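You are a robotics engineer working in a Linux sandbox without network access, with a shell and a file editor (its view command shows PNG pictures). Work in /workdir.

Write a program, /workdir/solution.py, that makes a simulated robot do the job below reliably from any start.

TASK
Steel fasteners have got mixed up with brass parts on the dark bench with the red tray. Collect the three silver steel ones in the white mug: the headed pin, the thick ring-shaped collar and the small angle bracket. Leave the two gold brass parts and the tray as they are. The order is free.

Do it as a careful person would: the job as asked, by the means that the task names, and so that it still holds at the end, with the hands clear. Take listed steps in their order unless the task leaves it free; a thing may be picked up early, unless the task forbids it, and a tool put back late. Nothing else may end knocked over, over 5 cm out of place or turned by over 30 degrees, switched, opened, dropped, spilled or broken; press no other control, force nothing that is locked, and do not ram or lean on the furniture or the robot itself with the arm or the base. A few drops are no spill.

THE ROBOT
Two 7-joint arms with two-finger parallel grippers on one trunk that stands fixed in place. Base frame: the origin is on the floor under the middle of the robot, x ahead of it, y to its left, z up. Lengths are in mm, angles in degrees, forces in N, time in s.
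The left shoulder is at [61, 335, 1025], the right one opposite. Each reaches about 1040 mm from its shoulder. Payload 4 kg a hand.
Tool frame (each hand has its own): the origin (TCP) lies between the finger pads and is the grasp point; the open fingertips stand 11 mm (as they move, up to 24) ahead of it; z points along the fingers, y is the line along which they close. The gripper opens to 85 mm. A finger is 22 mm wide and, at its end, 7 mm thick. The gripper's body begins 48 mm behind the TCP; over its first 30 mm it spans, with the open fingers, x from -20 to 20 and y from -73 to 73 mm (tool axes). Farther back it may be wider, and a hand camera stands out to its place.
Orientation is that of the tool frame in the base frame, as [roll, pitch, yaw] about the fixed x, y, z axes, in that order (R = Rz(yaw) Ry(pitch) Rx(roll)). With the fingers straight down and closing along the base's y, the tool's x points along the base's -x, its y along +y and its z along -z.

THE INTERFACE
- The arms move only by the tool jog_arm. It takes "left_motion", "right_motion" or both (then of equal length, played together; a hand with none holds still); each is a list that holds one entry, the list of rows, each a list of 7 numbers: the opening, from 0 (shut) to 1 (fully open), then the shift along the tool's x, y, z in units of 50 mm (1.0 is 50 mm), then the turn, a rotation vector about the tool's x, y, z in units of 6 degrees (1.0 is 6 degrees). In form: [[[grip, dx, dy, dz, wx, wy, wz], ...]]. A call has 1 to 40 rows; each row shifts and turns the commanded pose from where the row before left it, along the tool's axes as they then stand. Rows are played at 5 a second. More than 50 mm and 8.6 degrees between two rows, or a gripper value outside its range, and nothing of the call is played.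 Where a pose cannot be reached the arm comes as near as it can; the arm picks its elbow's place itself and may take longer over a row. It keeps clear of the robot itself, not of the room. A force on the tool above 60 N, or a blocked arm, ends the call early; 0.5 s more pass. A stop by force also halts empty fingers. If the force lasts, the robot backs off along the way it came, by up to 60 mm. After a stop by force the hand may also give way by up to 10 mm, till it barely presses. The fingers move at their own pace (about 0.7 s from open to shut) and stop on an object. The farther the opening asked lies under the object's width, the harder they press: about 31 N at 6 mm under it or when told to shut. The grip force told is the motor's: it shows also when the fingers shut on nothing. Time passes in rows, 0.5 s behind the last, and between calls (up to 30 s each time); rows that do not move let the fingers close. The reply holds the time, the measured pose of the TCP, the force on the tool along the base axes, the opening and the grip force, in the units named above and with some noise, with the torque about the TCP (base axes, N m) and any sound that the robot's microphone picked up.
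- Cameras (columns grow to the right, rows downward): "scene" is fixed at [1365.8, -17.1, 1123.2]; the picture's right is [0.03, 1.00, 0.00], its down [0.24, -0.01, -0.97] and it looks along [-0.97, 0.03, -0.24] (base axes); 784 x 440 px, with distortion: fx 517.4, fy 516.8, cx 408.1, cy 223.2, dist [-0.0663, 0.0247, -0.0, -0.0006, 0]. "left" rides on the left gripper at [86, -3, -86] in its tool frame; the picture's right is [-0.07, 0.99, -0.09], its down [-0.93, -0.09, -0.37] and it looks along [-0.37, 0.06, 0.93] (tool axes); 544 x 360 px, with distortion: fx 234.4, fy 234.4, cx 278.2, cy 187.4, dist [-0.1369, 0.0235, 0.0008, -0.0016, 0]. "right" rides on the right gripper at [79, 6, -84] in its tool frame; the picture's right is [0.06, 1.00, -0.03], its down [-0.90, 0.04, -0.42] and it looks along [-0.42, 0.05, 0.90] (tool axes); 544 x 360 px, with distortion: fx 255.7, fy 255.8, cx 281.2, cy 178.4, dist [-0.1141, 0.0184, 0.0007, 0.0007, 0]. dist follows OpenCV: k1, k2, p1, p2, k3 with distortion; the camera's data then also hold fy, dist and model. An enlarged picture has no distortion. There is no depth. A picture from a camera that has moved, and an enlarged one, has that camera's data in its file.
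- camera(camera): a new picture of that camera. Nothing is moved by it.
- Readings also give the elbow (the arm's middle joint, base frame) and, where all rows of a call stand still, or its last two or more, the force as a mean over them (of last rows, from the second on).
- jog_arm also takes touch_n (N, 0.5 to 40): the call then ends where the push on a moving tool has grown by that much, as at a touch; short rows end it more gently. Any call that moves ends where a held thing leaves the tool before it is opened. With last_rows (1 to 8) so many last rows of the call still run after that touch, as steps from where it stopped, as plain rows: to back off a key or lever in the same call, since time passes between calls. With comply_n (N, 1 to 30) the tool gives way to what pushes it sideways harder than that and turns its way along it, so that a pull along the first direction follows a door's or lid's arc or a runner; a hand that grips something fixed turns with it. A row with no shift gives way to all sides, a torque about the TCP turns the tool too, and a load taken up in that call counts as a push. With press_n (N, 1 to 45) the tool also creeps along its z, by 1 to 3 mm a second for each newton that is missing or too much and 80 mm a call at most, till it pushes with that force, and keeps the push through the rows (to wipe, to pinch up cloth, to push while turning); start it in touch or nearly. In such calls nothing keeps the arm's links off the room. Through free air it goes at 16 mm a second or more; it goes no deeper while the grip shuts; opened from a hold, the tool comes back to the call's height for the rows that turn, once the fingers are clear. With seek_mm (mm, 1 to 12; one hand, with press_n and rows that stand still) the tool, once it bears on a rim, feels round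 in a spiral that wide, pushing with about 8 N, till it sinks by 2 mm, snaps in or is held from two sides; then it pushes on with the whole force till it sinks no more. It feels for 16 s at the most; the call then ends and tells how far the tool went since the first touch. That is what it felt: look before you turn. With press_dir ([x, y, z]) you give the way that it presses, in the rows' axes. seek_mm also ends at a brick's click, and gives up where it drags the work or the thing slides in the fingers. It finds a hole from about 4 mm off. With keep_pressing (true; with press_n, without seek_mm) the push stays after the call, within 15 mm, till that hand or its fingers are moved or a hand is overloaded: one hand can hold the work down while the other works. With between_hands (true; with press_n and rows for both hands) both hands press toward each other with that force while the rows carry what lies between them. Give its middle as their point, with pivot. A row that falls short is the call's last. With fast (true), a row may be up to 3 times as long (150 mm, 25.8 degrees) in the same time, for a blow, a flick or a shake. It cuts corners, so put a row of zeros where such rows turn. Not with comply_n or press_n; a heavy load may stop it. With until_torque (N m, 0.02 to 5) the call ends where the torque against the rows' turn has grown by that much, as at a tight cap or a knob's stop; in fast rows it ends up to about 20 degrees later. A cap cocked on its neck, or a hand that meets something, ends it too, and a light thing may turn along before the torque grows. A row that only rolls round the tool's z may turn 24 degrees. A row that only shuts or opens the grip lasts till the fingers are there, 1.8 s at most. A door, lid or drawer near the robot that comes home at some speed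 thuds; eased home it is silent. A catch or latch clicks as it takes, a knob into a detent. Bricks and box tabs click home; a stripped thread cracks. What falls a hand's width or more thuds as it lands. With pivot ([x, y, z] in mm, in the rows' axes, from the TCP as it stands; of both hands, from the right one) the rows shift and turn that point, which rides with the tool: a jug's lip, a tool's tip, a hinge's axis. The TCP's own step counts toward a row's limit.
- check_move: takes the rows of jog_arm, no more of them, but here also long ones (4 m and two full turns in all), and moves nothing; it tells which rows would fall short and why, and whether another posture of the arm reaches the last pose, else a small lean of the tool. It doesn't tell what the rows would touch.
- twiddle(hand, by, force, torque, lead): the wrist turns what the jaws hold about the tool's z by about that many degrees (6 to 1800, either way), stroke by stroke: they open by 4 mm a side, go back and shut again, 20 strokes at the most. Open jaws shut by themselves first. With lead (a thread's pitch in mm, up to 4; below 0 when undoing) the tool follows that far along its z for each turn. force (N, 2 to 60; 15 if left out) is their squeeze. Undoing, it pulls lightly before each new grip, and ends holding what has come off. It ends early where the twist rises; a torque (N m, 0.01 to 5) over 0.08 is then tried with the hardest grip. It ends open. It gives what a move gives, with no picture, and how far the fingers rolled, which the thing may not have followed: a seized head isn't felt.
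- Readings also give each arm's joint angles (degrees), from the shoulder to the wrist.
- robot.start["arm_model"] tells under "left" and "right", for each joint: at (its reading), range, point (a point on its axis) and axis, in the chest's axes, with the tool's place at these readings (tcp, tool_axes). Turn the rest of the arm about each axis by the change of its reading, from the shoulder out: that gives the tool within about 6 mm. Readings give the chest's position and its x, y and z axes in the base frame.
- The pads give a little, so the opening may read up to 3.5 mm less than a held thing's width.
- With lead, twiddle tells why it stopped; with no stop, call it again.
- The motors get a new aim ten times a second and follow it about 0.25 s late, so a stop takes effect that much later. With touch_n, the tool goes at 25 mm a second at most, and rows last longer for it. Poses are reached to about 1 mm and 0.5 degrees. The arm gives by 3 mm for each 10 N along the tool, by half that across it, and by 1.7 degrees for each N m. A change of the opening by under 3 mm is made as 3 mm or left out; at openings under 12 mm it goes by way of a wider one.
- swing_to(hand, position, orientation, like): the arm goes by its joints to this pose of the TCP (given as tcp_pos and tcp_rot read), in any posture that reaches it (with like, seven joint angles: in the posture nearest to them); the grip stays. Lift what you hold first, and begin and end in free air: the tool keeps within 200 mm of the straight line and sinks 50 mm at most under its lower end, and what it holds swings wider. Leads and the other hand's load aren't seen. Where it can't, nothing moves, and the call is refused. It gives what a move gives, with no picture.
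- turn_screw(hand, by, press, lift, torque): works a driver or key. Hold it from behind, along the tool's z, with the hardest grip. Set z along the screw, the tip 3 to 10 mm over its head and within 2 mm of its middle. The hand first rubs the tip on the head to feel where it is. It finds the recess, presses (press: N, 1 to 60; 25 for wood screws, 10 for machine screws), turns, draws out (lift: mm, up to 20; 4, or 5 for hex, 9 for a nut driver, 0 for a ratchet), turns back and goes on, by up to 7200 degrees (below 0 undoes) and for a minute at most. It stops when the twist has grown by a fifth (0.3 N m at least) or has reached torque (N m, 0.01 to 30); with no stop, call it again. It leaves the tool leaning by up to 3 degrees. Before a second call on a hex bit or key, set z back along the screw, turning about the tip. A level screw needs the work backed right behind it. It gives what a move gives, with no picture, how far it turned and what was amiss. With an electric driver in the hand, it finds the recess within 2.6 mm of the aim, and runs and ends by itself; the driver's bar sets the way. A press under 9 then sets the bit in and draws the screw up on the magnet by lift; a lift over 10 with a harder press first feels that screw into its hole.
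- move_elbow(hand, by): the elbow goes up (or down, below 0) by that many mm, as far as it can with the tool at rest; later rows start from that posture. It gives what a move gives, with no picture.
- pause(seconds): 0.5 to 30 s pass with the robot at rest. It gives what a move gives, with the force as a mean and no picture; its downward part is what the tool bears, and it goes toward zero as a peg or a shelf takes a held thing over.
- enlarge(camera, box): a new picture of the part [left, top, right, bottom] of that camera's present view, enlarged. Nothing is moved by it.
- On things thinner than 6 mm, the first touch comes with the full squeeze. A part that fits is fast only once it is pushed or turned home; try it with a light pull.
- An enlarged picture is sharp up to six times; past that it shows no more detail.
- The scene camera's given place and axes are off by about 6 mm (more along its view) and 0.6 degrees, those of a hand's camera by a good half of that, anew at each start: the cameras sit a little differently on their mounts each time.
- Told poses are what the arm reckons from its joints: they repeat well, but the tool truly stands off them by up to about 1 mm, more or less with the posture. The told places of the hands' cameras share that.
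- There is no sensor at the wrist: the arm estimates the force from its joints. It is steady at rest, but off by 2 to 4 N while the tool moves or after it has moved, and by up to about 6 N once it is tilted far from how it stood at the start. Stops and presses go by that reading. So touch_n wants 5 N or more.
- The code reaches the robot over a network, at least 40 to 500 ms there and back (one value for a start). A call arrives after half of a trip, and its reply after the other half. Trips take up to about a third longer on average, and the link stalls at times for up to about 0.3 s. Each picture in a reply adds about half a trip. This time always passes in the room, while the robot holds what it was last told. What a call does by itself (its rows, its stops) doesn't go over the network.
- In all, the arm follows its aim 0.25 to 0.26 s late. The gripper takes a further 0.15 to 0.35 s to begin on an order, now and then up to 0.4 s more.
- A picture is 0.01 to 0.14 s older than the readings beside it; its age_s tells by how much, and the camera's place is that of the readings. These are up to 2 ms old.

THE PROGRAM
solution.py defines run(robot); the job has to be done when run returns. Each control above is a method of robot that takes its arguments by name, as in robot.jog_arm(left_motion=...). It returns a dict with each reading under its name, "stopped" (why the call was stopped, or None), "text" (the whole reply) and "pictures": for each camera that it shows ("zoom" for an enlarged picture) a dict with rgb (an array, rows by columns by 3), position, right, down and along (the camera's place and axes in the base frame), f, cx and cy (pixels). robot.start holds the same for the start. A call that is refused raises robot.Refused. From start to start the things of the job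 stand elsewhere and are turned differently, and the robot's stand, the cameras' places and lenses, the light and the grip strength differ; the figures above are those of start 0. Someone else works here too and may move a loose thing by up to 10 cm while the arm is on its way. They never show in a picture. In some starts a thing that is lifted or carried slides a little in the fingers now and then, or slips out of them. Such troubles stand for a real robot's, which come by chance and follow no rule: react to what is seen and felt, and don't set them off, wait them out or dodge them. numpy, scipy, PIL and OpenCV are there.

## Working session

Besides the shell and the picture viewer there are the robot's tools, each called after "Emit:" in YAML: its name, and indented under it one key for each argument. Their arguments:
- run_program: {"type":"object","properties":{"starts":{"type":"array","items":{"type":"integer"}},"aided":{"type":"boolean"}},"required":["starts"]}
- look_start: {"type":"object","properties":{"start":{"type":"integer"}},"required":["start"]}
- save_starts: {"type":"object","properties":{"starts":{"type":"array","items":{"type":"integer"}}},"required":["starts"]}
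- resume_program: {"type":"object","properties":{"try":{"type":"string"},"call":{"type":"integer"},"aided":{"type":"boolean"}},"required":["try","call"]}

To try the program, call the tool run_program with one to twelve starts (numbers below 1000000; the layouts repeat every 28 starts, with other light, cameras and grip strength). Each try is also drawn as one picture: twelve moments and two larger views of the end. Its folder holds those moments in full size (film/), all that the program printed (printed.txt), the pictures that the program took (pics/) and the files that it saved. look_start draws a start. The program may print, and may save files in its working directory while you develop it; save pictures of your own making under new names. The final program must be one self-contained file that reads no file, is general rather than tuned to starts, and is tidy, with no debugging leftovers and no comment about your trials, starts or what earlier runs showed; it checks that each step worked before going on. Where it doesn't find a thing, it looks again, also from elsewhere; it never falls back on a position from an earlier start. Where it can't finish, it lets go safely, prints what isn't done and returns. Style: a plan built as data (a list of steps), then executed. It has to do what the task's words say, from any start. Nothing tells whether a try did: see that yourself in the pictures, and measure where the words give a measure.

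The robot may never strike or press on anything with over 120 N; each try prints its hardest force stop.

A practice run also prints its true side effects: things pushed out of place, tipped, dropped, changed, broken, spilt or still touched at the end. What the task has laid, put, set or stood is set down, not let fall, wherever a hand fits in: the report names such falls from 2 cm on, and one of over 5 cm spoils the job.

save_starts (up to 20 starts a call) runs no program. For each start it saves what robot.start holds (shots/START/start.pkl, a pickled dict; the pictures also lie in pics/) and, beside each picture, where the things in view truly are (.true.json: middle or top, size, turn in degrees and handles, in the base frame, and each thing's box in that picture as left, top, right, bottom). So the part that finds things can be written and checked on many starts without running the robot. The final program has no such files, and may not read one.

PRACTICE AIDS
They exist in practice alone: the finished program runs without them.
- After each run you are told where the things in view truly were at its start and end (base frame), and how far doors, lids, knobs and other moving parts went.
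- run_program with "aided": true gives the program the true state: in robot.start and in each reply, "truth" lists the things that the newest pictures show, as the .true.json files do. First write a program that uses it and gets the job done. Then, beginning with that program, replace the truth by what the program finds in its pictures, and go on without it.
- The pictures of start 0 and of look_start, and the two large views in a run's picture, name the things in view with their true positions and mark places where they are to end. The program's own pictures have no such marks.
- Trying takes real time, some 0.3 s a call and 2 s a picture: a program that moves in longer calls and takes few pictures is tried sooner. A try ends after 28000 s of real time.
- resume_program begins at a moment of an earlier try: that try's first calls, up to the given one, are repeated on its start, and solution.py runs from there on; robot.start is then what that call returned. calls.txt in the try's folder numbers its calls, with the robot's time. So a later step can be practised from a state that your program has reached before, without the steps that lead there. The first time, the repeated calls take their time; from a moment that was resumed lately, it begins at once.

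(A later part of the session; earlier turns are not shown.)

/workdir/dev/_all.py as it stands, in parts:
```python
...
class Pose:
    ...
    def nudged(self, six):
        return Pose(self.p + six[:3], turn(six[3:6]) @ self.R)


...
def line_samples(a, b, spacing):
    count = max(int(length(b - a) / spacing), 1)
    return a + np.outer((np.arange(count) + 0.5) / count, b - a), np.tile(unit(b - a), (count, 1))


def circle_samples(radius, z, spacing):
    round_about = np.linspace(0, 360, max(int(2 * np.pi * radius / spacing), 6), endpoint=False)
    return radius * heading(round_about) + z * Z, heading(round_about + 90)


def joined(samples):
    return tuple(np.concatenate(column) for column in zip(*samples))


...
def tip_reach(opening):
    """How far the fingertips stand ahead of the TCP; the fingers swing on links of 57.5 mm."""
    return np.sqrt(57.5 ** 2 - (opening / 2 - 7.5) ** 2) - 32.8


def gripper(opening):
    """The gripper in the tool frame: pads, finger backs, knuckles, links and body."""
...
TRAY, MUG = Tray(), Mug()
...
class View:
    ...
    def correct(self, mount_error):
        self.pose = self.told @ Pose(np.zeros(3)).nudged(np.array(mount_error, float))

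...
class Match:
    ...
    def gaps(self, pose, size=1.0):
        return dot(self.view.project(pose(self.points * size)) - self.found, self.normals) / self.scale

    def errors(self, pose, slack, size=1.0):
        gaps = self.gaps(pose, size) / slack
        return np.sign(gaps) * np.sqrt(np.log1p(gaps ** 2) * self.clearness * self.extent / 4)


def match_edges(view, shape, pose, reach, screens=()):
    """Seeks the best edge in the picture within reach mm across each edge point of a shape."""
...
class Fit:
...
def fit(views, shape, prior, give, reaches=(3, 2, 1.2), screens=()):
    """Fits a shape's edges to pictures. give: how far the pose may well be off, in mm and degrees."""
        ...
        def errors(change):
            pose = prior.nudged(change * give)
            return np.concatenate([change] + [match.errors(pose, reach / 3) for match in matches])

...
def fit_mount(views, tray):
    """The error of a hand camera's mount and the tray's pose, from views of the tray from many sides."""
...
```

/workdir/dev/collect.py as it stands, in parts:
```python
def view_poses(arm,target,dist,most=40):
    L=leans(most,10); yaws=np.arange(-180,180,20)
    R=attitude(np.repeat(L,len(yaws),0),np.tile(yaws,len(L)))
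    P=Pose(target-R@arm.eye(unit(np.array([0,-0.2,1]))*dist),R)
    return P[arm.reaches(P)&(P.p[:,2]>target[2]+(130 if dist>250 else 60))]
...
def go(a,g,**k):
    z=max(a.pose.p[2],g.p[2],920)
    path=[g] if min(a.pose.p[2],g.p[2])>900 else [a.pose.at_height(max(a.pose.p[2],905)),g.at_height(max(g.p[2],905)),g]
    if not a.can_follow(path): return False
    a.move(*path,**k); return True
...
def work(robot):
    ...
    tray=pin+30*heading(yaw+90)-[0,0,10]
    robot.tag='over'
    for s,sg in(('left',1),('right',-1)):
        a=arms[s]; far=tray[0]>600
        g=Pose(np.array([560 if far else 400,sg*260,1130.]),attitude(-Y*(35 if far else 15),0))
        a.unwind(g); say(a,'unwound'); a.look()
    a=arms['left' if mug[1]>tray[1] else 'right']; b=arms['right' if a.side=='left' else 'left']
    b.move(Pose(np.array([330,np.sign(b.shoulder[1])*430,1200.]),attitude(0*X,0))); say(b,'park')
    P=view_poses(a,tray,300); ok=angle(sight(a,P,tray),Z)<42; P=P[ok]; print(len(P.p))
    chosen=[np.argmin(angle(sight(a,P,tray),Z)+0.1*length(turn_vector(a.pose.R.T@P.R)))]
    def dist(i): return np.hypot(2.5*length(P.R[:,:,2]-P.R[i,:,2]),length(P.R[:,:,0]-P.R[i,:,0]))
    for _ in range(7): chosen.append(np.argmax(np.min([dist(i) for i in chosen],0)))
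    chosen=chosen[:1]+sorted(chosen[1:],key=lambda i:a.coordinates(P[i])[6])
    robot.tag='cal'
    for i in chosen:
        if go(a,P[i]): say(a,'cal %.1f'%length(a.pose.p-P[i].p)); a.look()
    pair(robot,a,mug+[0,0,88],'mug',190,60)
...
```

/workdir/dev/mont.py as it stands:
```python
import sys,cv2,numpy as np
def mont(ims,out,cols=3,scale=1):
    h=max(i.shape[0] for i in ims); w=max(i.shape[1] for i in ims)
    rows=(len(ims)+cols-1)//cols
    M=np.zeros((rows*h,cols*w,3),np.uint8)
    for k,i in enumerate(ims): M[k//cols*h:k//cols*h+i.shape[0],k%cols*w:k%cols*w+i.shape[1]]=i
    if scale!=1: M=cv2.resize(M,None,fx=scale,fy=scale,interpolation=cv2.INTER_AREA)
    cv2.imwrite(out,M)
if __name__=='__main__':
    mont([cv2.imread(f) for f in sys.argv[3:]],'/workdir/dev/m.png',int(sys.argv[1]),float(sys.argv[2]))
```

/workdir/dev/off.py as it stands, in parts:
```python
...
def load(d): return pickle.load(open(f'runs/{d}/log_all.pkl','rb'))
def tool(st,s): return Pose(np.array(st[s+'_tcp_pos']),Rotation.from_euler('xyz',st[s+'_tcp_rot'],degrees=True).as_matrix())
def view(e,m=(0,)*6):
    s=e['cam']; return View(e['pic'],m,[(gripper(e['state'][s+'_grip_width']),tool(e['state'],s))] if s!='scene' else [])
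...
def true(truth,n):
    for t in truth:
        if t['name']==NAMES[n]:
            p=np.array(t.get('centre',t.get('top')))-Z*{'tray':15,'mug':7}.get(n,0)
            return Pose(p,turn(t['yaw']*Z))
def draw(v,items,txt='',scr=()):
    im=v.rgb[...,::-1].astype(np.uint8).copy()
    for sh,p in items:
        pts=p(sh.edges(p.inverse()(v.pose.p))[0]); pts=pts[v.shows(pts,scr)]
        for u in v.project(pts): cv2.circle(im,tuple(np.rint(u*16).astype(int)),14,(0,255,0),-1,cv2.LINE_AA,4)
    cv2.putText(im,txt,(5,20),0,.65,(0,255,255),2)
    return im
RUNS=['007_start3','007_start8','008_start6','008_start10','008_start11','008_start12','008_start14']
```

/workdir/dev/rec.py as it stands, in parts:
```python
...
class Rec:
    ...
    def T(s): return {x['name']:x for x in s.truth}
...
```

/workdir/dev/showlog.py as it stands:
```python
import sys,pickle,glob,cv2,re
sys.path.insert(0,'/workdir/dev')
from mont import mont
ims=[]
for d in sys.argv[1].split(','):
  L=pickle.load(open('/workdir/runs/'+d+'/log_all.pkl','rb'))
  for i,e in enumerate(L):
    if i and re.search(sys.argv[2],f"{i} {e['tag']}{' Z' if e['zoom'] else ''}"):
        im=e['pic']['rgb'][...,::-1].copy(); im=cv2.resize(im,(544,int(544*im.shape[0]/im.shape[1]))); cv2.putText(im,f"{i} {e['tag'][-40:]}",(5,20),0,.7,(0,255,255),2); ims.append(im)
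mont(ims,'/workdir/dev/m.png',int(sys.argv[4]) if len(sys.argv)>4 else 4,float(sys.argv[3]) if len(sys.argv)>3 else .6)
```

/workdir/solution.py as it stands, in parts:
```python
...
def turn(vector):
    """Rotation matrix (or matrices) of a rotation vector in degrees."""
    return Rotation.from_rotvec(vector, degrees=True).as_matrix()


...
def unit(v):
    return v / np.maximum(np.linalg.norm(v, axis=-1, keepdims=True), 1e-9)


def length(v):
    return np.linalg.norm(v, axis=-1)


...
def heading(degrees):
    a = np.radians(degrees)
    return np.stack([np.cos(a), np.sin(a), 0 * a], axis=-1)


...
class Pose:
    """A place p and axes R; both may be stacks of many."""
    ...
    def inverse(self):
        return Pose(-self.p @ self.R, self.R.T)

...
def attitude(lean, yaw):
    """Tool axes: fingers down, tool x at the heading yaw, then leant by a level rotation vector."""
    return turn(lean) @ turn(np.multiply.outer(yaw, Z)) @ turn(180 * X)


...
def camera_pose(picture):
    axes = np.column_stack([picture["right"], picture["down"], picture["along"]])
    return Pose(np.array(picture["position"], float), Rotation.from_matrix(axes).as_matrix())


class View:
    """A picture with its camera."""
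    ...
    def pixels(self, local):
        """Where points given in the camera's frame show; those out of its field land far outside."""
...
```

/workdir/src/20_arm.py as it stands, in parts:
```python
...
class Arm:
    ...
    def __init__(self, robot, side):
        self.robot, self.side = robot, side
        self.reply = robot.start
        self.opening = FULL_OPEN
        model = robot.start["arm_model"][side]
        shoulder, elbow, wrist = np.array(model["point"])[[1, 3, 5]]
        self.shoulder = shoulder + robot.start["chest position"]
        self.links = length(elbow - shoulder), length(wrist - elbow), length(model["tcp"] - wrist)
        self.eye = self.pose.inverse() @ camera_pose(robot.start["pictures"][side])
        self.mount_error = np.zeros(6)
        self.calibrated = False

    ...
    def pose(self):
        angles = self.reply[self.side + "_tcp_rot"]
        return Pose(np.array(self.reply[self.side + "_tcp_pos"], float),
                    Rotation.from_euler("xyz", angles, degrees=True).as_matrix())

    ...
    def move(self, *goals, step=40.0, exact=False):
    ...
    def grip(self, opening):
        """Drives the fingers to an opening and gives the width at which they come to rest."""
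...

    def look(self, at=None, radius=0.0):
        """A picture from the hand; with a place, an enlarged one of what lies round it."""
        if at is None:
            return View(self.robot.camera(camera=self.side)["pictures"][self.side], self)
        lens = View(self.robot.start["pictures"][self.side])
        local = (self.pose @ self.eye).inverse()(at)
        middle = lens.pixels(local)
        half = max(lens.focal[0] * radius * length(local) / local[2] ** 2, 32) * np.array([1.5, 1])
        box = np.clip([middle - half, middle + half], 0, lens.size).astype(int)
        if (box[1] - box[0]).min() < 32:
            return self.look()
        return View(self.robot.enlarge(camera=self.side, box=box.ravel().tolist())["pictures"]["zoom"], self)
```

View /workdir/dev/m.png

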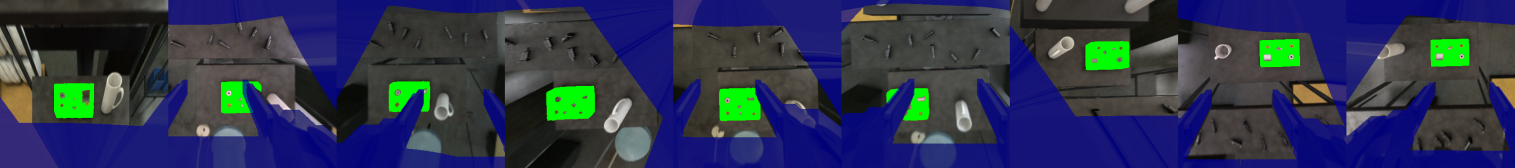

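```bash
cd /workdir && cat > dev/t4.py <<'EOF'
from off import *
def cal(views,tray,gf,gs,gc=1e-3,gk=1e-6):
    give=np.array([3,3,3,.35,.35,.35,30,30,30,.05,.05,10,gs,gs,.03,gf,gc,gc,gk,0.3]); ch=np.zeros(len(give))
    f0=views[0].focal.copy(); c0=views[0].centre.copy(); k0=views[0].dist.copy()
    def un(ch):
        x=ch*give
        for v in views: v.correct(x[:6]); v.focal=f0*(1+x[15]); v.centre=c0+x[16:18]; v.dist=k0+np.r_[x[18],0,0,0,0]
        return x,tray.nudged(x[6:12]),1+x[12:15]
    def err(ch):
        x,p,s=un(ch); return np.concatenate([ch]+[(m.gaps(p,s)+x[19]/m.scale)*np.sqrt(m.clearness)/0.5 for m in ms])
    for reach in(12,7,4,4):
        ms=[match_edges(v,TRAY,un(ch)[1],reach) for v in views]
        r=least_squares(err,ch,loss='soft_l1'); ch=r.x
    x,p,s=un(ch)
    print('   mount',x[:6],'tray',x[6:9],'size',s*TRAY.SIZE,'f%% %.2f'%(100*x[15]),x[16:18],'k %.3f b %.2f'%(x[18],x[19]),'cost %.0f'%r.cost,len(r.fun))
for d in RUNS[:6]:
    print(d)
    L=load(d); E=[e for e in L if e['tag']=='cal']; t=true(E[0]['truth'],'tray')
    for a in [(1e-6,.02),(.02,1e-5),(.02,.02,3,.02)]: cal([view(e) for e in E],t,*a)
EOF
python3 dev/t4.py
```

```text
007_start3
   mount [-4.86 -7.75 -2.98 -0.24  0.18 -0.56] tray [-0.35  0.12  1.33] size [255.85 176.62  27.75] f% 0.00 [-0. -0.] k 0.000 b -0.64 cost 182 1207
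   mount [-4.87 -6.8  -8.27 -0.17  0.17 -0.57] tray [-0.34  0.15  0.98] size [260.  180.   28.6] f% 0.60 [-0.  0.] k 0.000 b -0.04 cost 190 1217
   mount [-4.89 -7.85 -2.81 -0.15  0.13 -0.57] tray [-0.35  0.13  1.27] size [255.53 176.42  27.83] f% 0.02 [-0.27 -0.47] k 0.002 b -0.64 cost 183 1206
007_start8
   mount [-1.11 -0.15 -2.2  -0.23 -0.07 -0.08] tray [-0.01  0.66  1.04] size [258.89 178.93  27.53] f% 0.00 [-0. -0.] k -0.000 b -0.84 cost 271 1303
   mount [-1.17  0.21 -3.55 -0.17 -0.06 -0.08] tray [-0.03  0.67  0.72] size [260.   180.    28.18] f% 0.38 [-0. -0.] k -0.000 b -0.42 cost 271 1296
   mount [-1.22 -0.58 -1.19  0.09 -0.4  -0.09] tray [-0.01  0.64  0.96] size [258.67 178.56  27.56] f% -0.64 [-1.54 -1.91] k 0.002 b -1.28 cost 253 1311
008_start6
   mount [ 0.48 -3.17 -4.66 -0.28  0.08  0.16] tray [-0.17 -0.15  0.48] size [259.82 179.58  29.08] f% 0.00 [-0. -0.] k 0.000 b -0.40 cost 152 1261
   mount [ 0.51 -3.12 -5.06 -0.24  0.08  0.16] tray [-0.18 -0.15  0.35] size [260.   180.    29.38] f% 0.35 [-0.  0.] k 0.000 b -0.03 cost 159 1259
   mount [ 0.4  -3.23 -5.19 -0.12  0.04  0.17] tray [-0.17 -0.16  0.37] size [259.93 179.67  29.21] f% -0.00 [-0.29 -0.78] k 0.004 b -0.45 cost 146 1261
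008_start10
   mount [-3.37 -2.09  1.96  0.12  0.1  -0.81] tray [-0.84 -0.63  3.53] size [260.15 179.06  25.8 ] f% -0.00 [-0. -0.] k -0.000 b -1.40 cost 287 1276
   mount [-3.35 -2.02  3.33  0.24  0.09 -0.75] tray [-0.81 -0.7   3.43] size [260.   180.    26.73] f% 0.39 [-0. -0.] k 0.000 b -0.35 cost 315 1277
   mount [-3.46 -2.19  2.49  0.09  0.07 -0.75] tray [-0.84 -0.53  3.53] size [262.63 180.31  26.11] f% -1.73 [-0.06 -0.76] k -0.005 b -2.00 cost 269 1283
008_start11
   mount [ 0.15 -0.26 -0.82 -0.33 -0.1  -0.14] tray [-0.11 -1.02  3.2 ] size [255.08 176.37  26.52] f% -0.00 [-0. -0.] k -0.000 b -0.44 cost 209 1234
   mount [ 0.2   0.81 -5.65 -0.32 -0.11 -0.11] tray [-0.12 -1.06  3.04] size [260.   180.    27.09] f% -0.19 [ 0. -0.] k -0.000 b -0.28 cost 243 1235
   mount [ 0.09 -0.54 -0.64  0.11 -0.21 -0.09] tray [-0.13 -1.03  3.49] size [256.66 176.81  26.05] f% -1.70 [-0.43 -2.55] k 0.006 b -1.38 cost 231 1236
008_start12
   mount [-0.7   2.98 -2.44 -0.17 -0.1   0.14] tray [ 0.83 -0.1   1.97] size [265.23 183.36  27.94] f% -0.00 [ 0. -0.] k -0.000 b -0.79 cost 250 1257
   mount [-0.61  1.76  3.97 -0.15 -0.13  0.18] tray [ 0.82 -0.07  2.24] size [260.   180.    27.49] f% -0.02 [0. 0.] k 0.000 b -0.55 cost 203 1250
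   mount [-0.66  2.63 -0.86 -0.11 -0.02  0.16] tray [ 0.8  -0.04  2.36] size [265.5  182.96  27.29] f% -1.23 [ 0.46 -1.02] k -0.001 b -1.59 cost 192 1253
```

```bash
cd /workdir && python3 - <<'EOF'
s=open('/workdir/src/20_arm.py').read()
i=s.index('    def look(')
s=s[:i]+'''    def look(self, at=None, radius=0.0):
        """A picture from the hand; with a place, an enlarged one of what lies round it."""
        box = np.zeros((2, 2))
        if at is not None:
            local = (self.pose @ self.eye).inverse()(at)
            middle = self.lens.pixels(local)
            half = max(self.lens.focal[0] * radius * length(local) / local[2] ** 2, 32) * np.array([1.5, 1])
            box = np.clip([middle - half, middle + half], 0, self.lens.size).astype(int)
        if (box[1] - box[0]).min() < 32:
            picture = self.robot.camera(camera=self.side)["pictures"][self.side]
        else:
            picture = self.robot.enlarge(camera=self.side, box=box.ravel().tolist())["pictures"]["zoom"]
        return View(picture, self.mount_error, [(gripper(self.width), self.pose)])

'''
s=s.replace('''        self.eye = self.pose.inverse() @ camera_pose(robot.start["pictures"][side])
''','''        self.lens = View(robot.start["pictures"][side], screens=[(gripper(self.width), self.pose)])
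        self.eye = self.pose.inverse() @ self.lens.told
''')
open('/workdir/src/20_arm.py','w').write(s)
s=open('/workdir/dev/collect.py').read()
s=s[:s.index("    P=view_poses(a,tray,300)")]+'''
    R=attitude(-23*Y,0)
    a.move(Pose(tray-R@a.eye(unit(np.array([0,0.45,1]))*235),R)); robot.tag='fing'
    for w in (85,40,0):
        a.grip(w); a.look(); a.look(a.pose(5*Z),42)
    a.grip(85); robot.tag='cal'
    for yaw in (0,170,-70,85):
        for dx,dy in ((0,-110),(0,110),(90,0)):
            R=attitude(-15*heading(yaw+90),yaw); p=tray+turn(yaw*Z)@[dx,dy,0]-R@a.eye.p+[0,0,270]
            if go(a,Pose(p,R)): a.look(tray,110)
'''
open('/workdir/dev/collect2.py','w').write(s)
EOF
cat src/*.py dev/rec.py dev/collect2.py > solution.py
```

```text
(no output)
```

Emit:
run_program:
  starts: [5,2,10]
  aided: true

```text
start 5: the program ran to its end; ended at 91 s after 54 calls; force stops 0; side effects: none; picture: runs/010_start5/film.png
truly, at the start (base frame, mm): steel collar middle [377.0, 185.0, 754.0], turned -87.0 degrees; lathe mug top [330.0, -142.0, 748.0], turned -26.0 degrees; headed pin middle [321.0, 102.0, 765.0], turned -87.0 degrees; angle bracket middle [386.0, 25.0, 757.0], turned -87.0 degrees; mug middle [346.0, -150.0, 788.0], turned -26.0 degrees; hexagon spacer middle [311.0, 16.0, 760.0], turned -87.0 degrees; brass bush middle [302.0, 181.0, 757.0], turned -87.0 degrees; piercing punch middle [769.0, -131.0, 860.0], turned -79.0 degrees; red press tray middle [351.0, 104.0, 756.0], turned -87.0 degrees; piercing punch middle [766.0, 177.0, 860.0], turned -33.0 degrees; piercing punch middle [780.0, -248.0, 860.0], turned -145.0 degrees
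truly, at the end (base frame, mm): steel collar middle [377.0, 185.0, 754.0], turned -87.0 degrees; lathe mug top [330.0, -142.0, 748.0], turned -26.0 degrees; headed pin middle [321.0, 102.0, 765.0], turned -87.0 degrees; angle bracket middle [386.0, 25.0, 757.0], turned -87.0 degrees; red press tray middle [351.0, 104.0, 756.0], turned -87.0 degrees; brass bush middle [302.0, 181.0, 757.0], turned -87.0 degrees; hexagon spacer middle [311.0, 16.0, 760.0], turned -87.0 degrees; mug middle [346.0, -150.0, 788.0], turned -26.0 degrees

start 2: the program ran to its end; ended at 87 s after 54 calls; force stops 0; side effects: none; picture: runs/010_start2/film.png
truly, at the start (base frame, mm): steel collar middle [462.0, 127.0, 767.0], turned -95.0 degrees; lathe mug top [396.0, -183.0, 761.0], turned 159.0 degrees; headed pin middle [396.0, 52.0, 778.0], turned -95.0 degrees; angle bracket middle [449.0, -32.0, 770.0], turned -95.0 degrees; mug middle [379.0, -177.0, 802.0], turned 159.0 degrees; hexagon spacer middle [374.0, -31.0, 773.0], turned -95.0 degrees; red press tray middle [426.0, 50.0, 769.0], turned -95.0 degrees; brass bush middle [388.0, 133.0, 770.0], turned -95.0 degrees
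truly, at the end (base frame, mm): steel collar middle [462.0, 127.0, 767.0], turned -95.0 degrees; lathe mug top [396.0, -183.0, 761.0], turned 159.0 degrees; headed pin middle [396.0, 52.0, 778.0], turned -95.0 degrees; angle bracket middle [449.0, -32.0, 770.0], turned -95.0 degrees; brass bush middle [388.0, 133.0, 770.0], turned -95.0 degrees; red press tray middle [426.0, 50.0, 769.0], turned -95.0 degrees; hexagon spacer middle [374.0, -31.0, 773.0], turned -95.0 degrees; mug middle [379.0, -177.0, 802.0], turned 159.0 degrees; piercing punch middle [832.0, 206.0, 874.0], turned 80.0 degrees; piercing punch middle [801.0, 276.0, 874.0], turned -129.0 degrees

start 10: the program ran to its end; ended at 91 s after 54 calls; force stops 0; side effects: none; picture: runs/010_start10/film.png
truly, at the start (base frame, mm): steel collar middle [399.0, 171.0, 767.0], turned -83.0 degrees; lathe mug top [541.0, -219.0, 761.0], turned 54.0 degrees; headed pin middle [348.0, 84.0, 778.0], turned -83.0 degrees; angle bracket middle [417.0, 12.0, 770.0], turned -83.0 degrees; mug middle [552.0, -204.0, 801.0], turned 54.0 degrees; brass bush middle [324.0, 162.0, 770.0], turned -83.0 degrees; hexagon spacer middle [343.0, -2.0, 773.0], turned -83.0 degrees; red press tray middle [378.0, 88.0, 769.0], turned -83.0 degrees
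truly, at the end (base frame, mm): steel collar middle [399.0, 171.0, 767.0], turned -83.0 degrees; lathe mug top [541.0, -219.0, 761.0], turned 54.0 degrees; headed pin middle [348.0, 84.0, 778.0], turned -83.0 degrees; angle bracket middle [417.0, 12.0, 770.0], turned -83.0 degrees; red press tray middle [378.0, 88.0, 769.0], turned -83.0 degrees; brass bush middle [324.0, 162.0, 770.0], turned -83.0 degrees; hexagon spacer middle [343.0, -2.0, 773.0], turned -83.0 degrees; mug middle [552.0, -204.0, 801.0], turned 54.0 degrees
```

```bash
cd /workdir && python3 dev/showlog.py 010_start5,010_start2,010_start10 '^(4|6) fing Z' 1 3
```

```text
(no output)
```

View /workdir/dev/m.png

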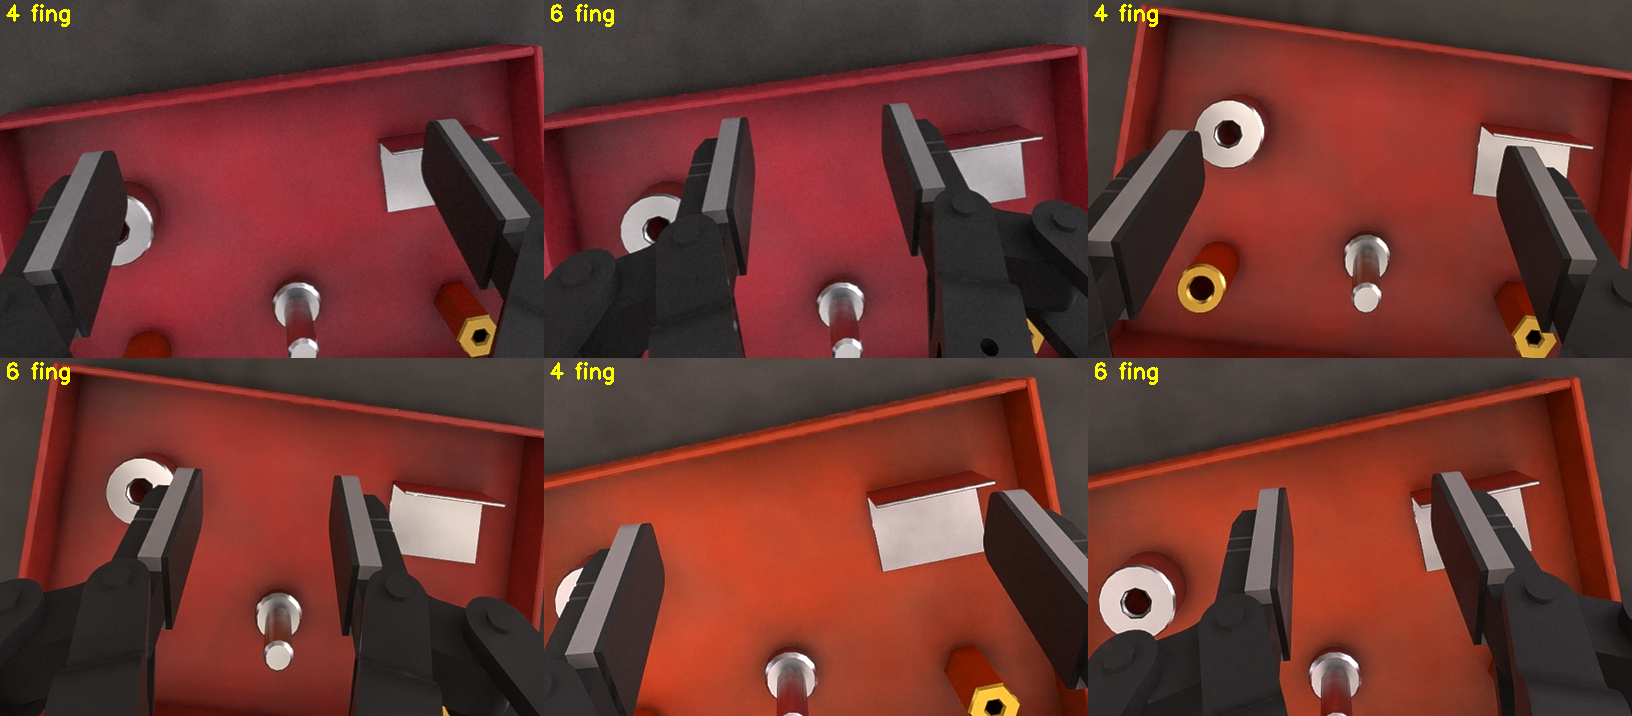

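```bash
cd /workdir && cat > dev/t5.py <<'EOF'
from off import *
class Ring(Shape):
    def __init__(s,r,sign=1): s.spacing=1; s.r=r; s.sign=sign
    def edges(s,eye):
        p,t=circle_samples(s.r,0,1); return p,-t*s.sign
    def contrast(s,st): return st[...,1]
class Seg(Shape):
    def __init__(s,a,b): s.spacing=1; s.e=line_samples(np.array(a,float),np.array(b,float),1)
    def edges(s,eye): return s.e
    def contrast(s,st): return st[...,1]
class Strips(Shape):
    def __init__(s,w):
        s.spacing=1; tip=tip_reach(w); s.segs=[]
        for y0,y1 in ((w/2+1.3,w/2+7.5),(-w/2-7.5,-w/2-1.3)):
            c=[(11,y0,tip-2),(11,y1,tip-2),(11,y1,tip-37.5),(11,y0,tip-37.5)]
            s.segs+=[Seg(c[i],c[(i+1)%4]) for i in range(4)]
    def edges(s,eye): return joined(x.e for x in s.segs)
    def contrast(s,st): return st[...,1]
M={}
for d in ['010_start5','010_start2','010_start10']:
    L=load(d); E=[e for e in L if e['tag']=='cal']; tr=sum([e['truth'] for e in E],[]); V=[view(e) for e in E]
    m0,_,_,_=fit_mount(V,true(tr,'tray'))
    feats=[(true(tr,'collar').p+9*Z,17.6),(true(tr,'bush').p+12*Z,11.6),(true(tr,'pin').p+20*Z,6.5),(true(tr,'spacer').p+15*Z,10.3)]
    x=np.r_[m0,np.concatenate([np.r_[p,1] for p,r in feats])]
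    for reach in (3,2,1.5,1.5):
        for v in V: v.correct(x[:6])
        ms=[[match_edges(v,Ring(r),Pose(x[6+4*k:9+4*k]),reach) for v in V] for k,(p,r) in enumerate(feats)]
        def err(x):
            for v in V: v.correct(x[:6])
            return np.concatenate([m.errors(Pose(x[6+4*k:9+4*k]),.7,x[9+4*k]) for k in range(4) for m in ms[k]])
        x=least_squares(err,x,method='lm').x
    M[d]=x[:6]
    print(d,'tray-only',m0,'BA',x[:6],[ (x[6+4*k:9+4*k]-p,round(float(r*x[9+4*k]),2)) for k,(p,r) in enumerate(feats)])
    for e in L:
        if e['tag']=='fing' and e['zoom']:
            v=view(e,x[:6]); v.screens=[]; w=e['state']['right_grip_width']; T=tool(e['state'],'right'); S=Strips(w)
            f=fit([v],S,T,[2,2,2,.01,.01,.01])
            print('   ',w,(T.inverse()@f.pose).p,f.share,np.array([np.median(match_edges(v,s,f.pose,1.5).gaps(T)) for s in S.segs]))
pickle.dump(M,open('dev/mounts2.pkl','wb'))
EOF
python3 dev/t5.py 2>&1| grep -v -i warn | sed 's/array//g'
```

```text
  return _methods._mean(a, axis=axis, dtype=dtype,
  ret = ret.dtype.type(ret / rcount)
010_start5 tray-only [-0.71 -2.1  -0.92 -0.1   0.35  0.11] BA [-3.1  -9.04 29.44 -0.12  0.35  0.11] [(([ -0.28,   0.08, -32.87]), 17.21), (([ -0.  ,  -0.1 , -33.39]), 11.48), (([  0.27,  -0.14, -33.12]), 5.75), (([ -0.06,   0.41, -33.15]), 9.94)]
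    85.2 [-0.52 -0.2  -0.74] [0.05] [-0.93 -0.51   nan  0.48 -0.95 -0.41   nan -0.16]
    39.6 [-0.14  1.75  0.95] [0.11] [ 0.58  1.53 -1.32 -1.6   0.62  1.79 -1.28 -1.76]
    0.0 [0.44 0.07 0.6 ] [0.22] [ 0.57  0.14 -0.85  1.11  0.77  0.14 -0.85 -0.03]
010_start2 tray-only [ 3.02 -2.83  0.62 -0.32 -0.25  0.18] BA [ 2.07 -6.61 33.58 -0.41 -0.24  0.19] [(([  1.79,  -0.22, -37.22]), 17.12), (([  1.18,   0.17, -37.96]), 11.36), (([  1.19,   0.13, -37.58]), 5.7), (([  0.88,  -0.07, -37.69]), 9.86)]
    85.3 [ 0.37 -1.23 -0.02] [0.08] [ 0.27 -0.74   nan  0.42  1.14 -1.35   nan   nan]
    39.9 [-0.19 -2.39  1.6 ] [0.1] [ 0.97 -2.35   nan  2.53  0.99 -2.22 -1.72  2.11]
    0.0 [ 0.71 -0.5   0.8 ] [0.21] [ 1.2  -0.43 -1.36  0.62  0.93 -0.11 -1.36  0.61]
010_start10 tray-only [-2.28 -1.96 -0.42  0.04 -0.12 -0.43] BA [ -2.22   2.91 -27.52   0.03  -0.11  -0.44] [(([-1.17, -0.79, 32.79]), 17.12), (([-0.45, -0.69, 32.38]), 11.39), (([-0.16, -0.5 , 31.87]), 6.1), (([-0.21, -0.16, 33.18]), 9.91)]
    85.3 [-0.03 -0.17  0.1 ] [0.01] [ 0.03 -0.16  0.19  0.16 -0.21 -0.14 -0.05  0.14]
    40.0 [ 1.84 -1.41  1.06] [0.12] [ 1.99 -0.54 -2.16  0.7   2.26 -1.75 -2.16  1.87]
    0.0 [-1.41  0.87  0.09] [0.23] [-1.43  0.57  1.08 -0.49 -0.73  0.74  1.08 -1.35]
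```

```bash
cd /workdir && sed -i 's/return np.concatenate(\[m.errors(Pose(x\[6/return np.concatenate([[100*np.mean([x[8+4*k]-feats[k][0][2] for k in range(4)])]]+[m.errors(Pose(x[6/' dev/t5.py; python3 dev/t5.py 2>&1| grep -v -i warn | sed 's/array//g'
```

```text
  return _methods._mean(a, axis=axis, dtype=dtype,
  ret = ret.dtype.type(ret / rcount)
010_start5 tray-only [-0.71 -2.1  -0.92 -0.1   0.35  0.11] BA [-0.72 -1.79 -2.79 -0.12  0.38  0.1 ] [(([-0.28,  0.12,  0.23]), 17.21), (([-0.01, -0.12, -0.22]), 11.47), (([ 0.29, -0.15, -0.01]), 5.76), (([-0.02,  0.43,  0.  ]), 9.94)]
    85.2 [-0.93 -0.18 -1.49] [0.78] [-2.03 -0.88  1.79 -0.03 -1.99 -0.41  1.66 -0.55]
    39.6 [-1.52 -0.23  0.16] [0.76] [-1.42 -0.97  0.85 -0.06 -1.38 -0.65  0.81 -0.43]
    0.0 [-1.78 -0.29  1.02] [0.44] [-1.1  -1.99  0.41  0.91 -1.12  0.23  0.4   0.17]
010_start2 tray-only [ 3.02 -2.83  0.62 -0.32 -0.25  0.18] BA [ 3.09 -2.78 -3.82 -0.38 -0.23  0.19] [(([ 1.76, -0.2 ,  0.35]), 17.13), (([ 1.12,  0.18, -0.35]), 11.34), (([1.15, 0.14, 0.11]), 5.68), (([ 0.84, -0.05, -0.11]), 9.88)]
    85.3 [-0.39  0.09 -0.91] [0.74] [-0.31 -0.83  1.12 -0.09 -1.58 -0.37  1.11 -0.56]
    39.9 [-1.32 -0.33  0.77] [0.72] [-0.9  -0.92  0.21 -0.14 -1.   -0.66  0.25 -0.41]
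    0.0 [-1.44  0.08  1.48] [0.47] [-0.51 -0.04 -0.16  0.8  -0.59  0.33 -0.21 -1.44]
010_start10 tray-only [-2.28 -1.96 -0.42  0.04 -0.12 -0.43] BA [-2.4  -2.88  4.56  0.09 -0.1  -0.43] [(([-1.21, -0.78,  0.29]), 17.11), (([-0.49, -0.71, -0.02]), 11.38), (([-0.2 , -0.45, -0.74]), 6.11), (([-0.26, -0.12,  0.47]), 9.91)]
    85.3 [-1.19 -0.05 -1.99] [0.79] [-2.47 -1.42   nan  0.5  -2.5  -0.31  2.18 -0.74]
    40.0 [-2.22 -0.19  0.24] [0.76] [-1.93 -1.37  1.32  0.27 -1.87 -0.6   1.32 -0.58]
    0.0 [-2.17  0.29  0.83] [0.49] [-1.53 -0.19  0.89  0.84 -1.57  0.28  0.8  -1.43]
```

```bash
cd /workdir && cat > dev/t6.py <<'EOF'
from off import *
M=pickle.load(open('dev/mounts2.pkl','rb'))
def pts(w,g):
    xs,yi,yo,zf,zb,lo=g; tip=np.sqrt(57.5**2-(w/2-lo)**2)-np.sqrt(57.5**2-(20-lo)**2)+23; P=[];T=[]
    for y0,y1 in ((w/2+yi,w/2+yo),(-w/2-yo,-w/2-yi)):
        c=np.array([(xs,y0,tip+zf),(xs,y1,tip+zf),(xs,y1,tip+zb),(xs,y0,tip+zb)])
        for i in range(4):
            a,b=c[i],c[(i+1)%4]; t=np.linspace(.2,.8,8) if i%2==0 else np.linspace(.12,.88,16)
            P.append(a+np.outer(t,b-a)); T.append(np.tile(unit(b-a),(len(t),1)))
    return np.concatenate(P),np.concatenate(T)
class S(Shape):
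    def __init__(s,w,g): s.spacing=1; s.e=pts(w,g)
    def edges(s,eye): return s.e
    def contrast(s,st): return st[...,1]
D=[]
for k,d in enumerate(M):
    for e in load(d):
        if e['tag']=='fing' and e['zoom']:
            v=view(e,M[d]); v.screens=[]; v.shows=lambda p,s=():np.ones(len(p),bool)
            D.append((k,v,e['state']['right_grip_width'],tool(e['state'],'right')))
x=np.r_[9.8,1.5,7,-2,-37,5.7,np.zeros(9)]
for reach in (2.5,2,1,1,1):
    ms=[match_edges(v,S(w,x[:6]),T@Pose(x[6+3*k:9+3*k]),reach) for k,v,w,T in D]
    def res(x):
        out=[]
        for m,(k,v,w,T) in zip(ms,D):
            m.points=pts(w,x[:6])[0]; out.append(m.gaps(T@Pose(x[6+3*k:9+3*k]))*np.sqrt(m.clearness)*np.all((m.found>3)&(m.found<v.size-3),1)*(w>1))
        return out
    x=least_squares(lambda x:np.concatenate([x[6:]*0.2]+res(x)),x,loss='soft_l1',f_scale=.2).x
print(x[:6],x[6:].reshape(3,3),np.array([r.std() for r in res(x)]))
mont([draw(v,[(S(w,x[:6]),T@Pose(x[6+3*k:9+3*k]))]) for k,v,w,T in D[3:6]],'dev/m.png',3)
EOF
python3 dev/t6.py
```

```text
[ 10.47   1.77   6.88  -3.39 -37.72   5.79] [[ 0.19 -0.25 -0.25]
 [ 0.23 -0.22  0.48]
 [-0.45 -0.34 -0.19]] [0.04 0.04 0.   0.12 0.05 0.   0.03 0.03 0.  ]
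```

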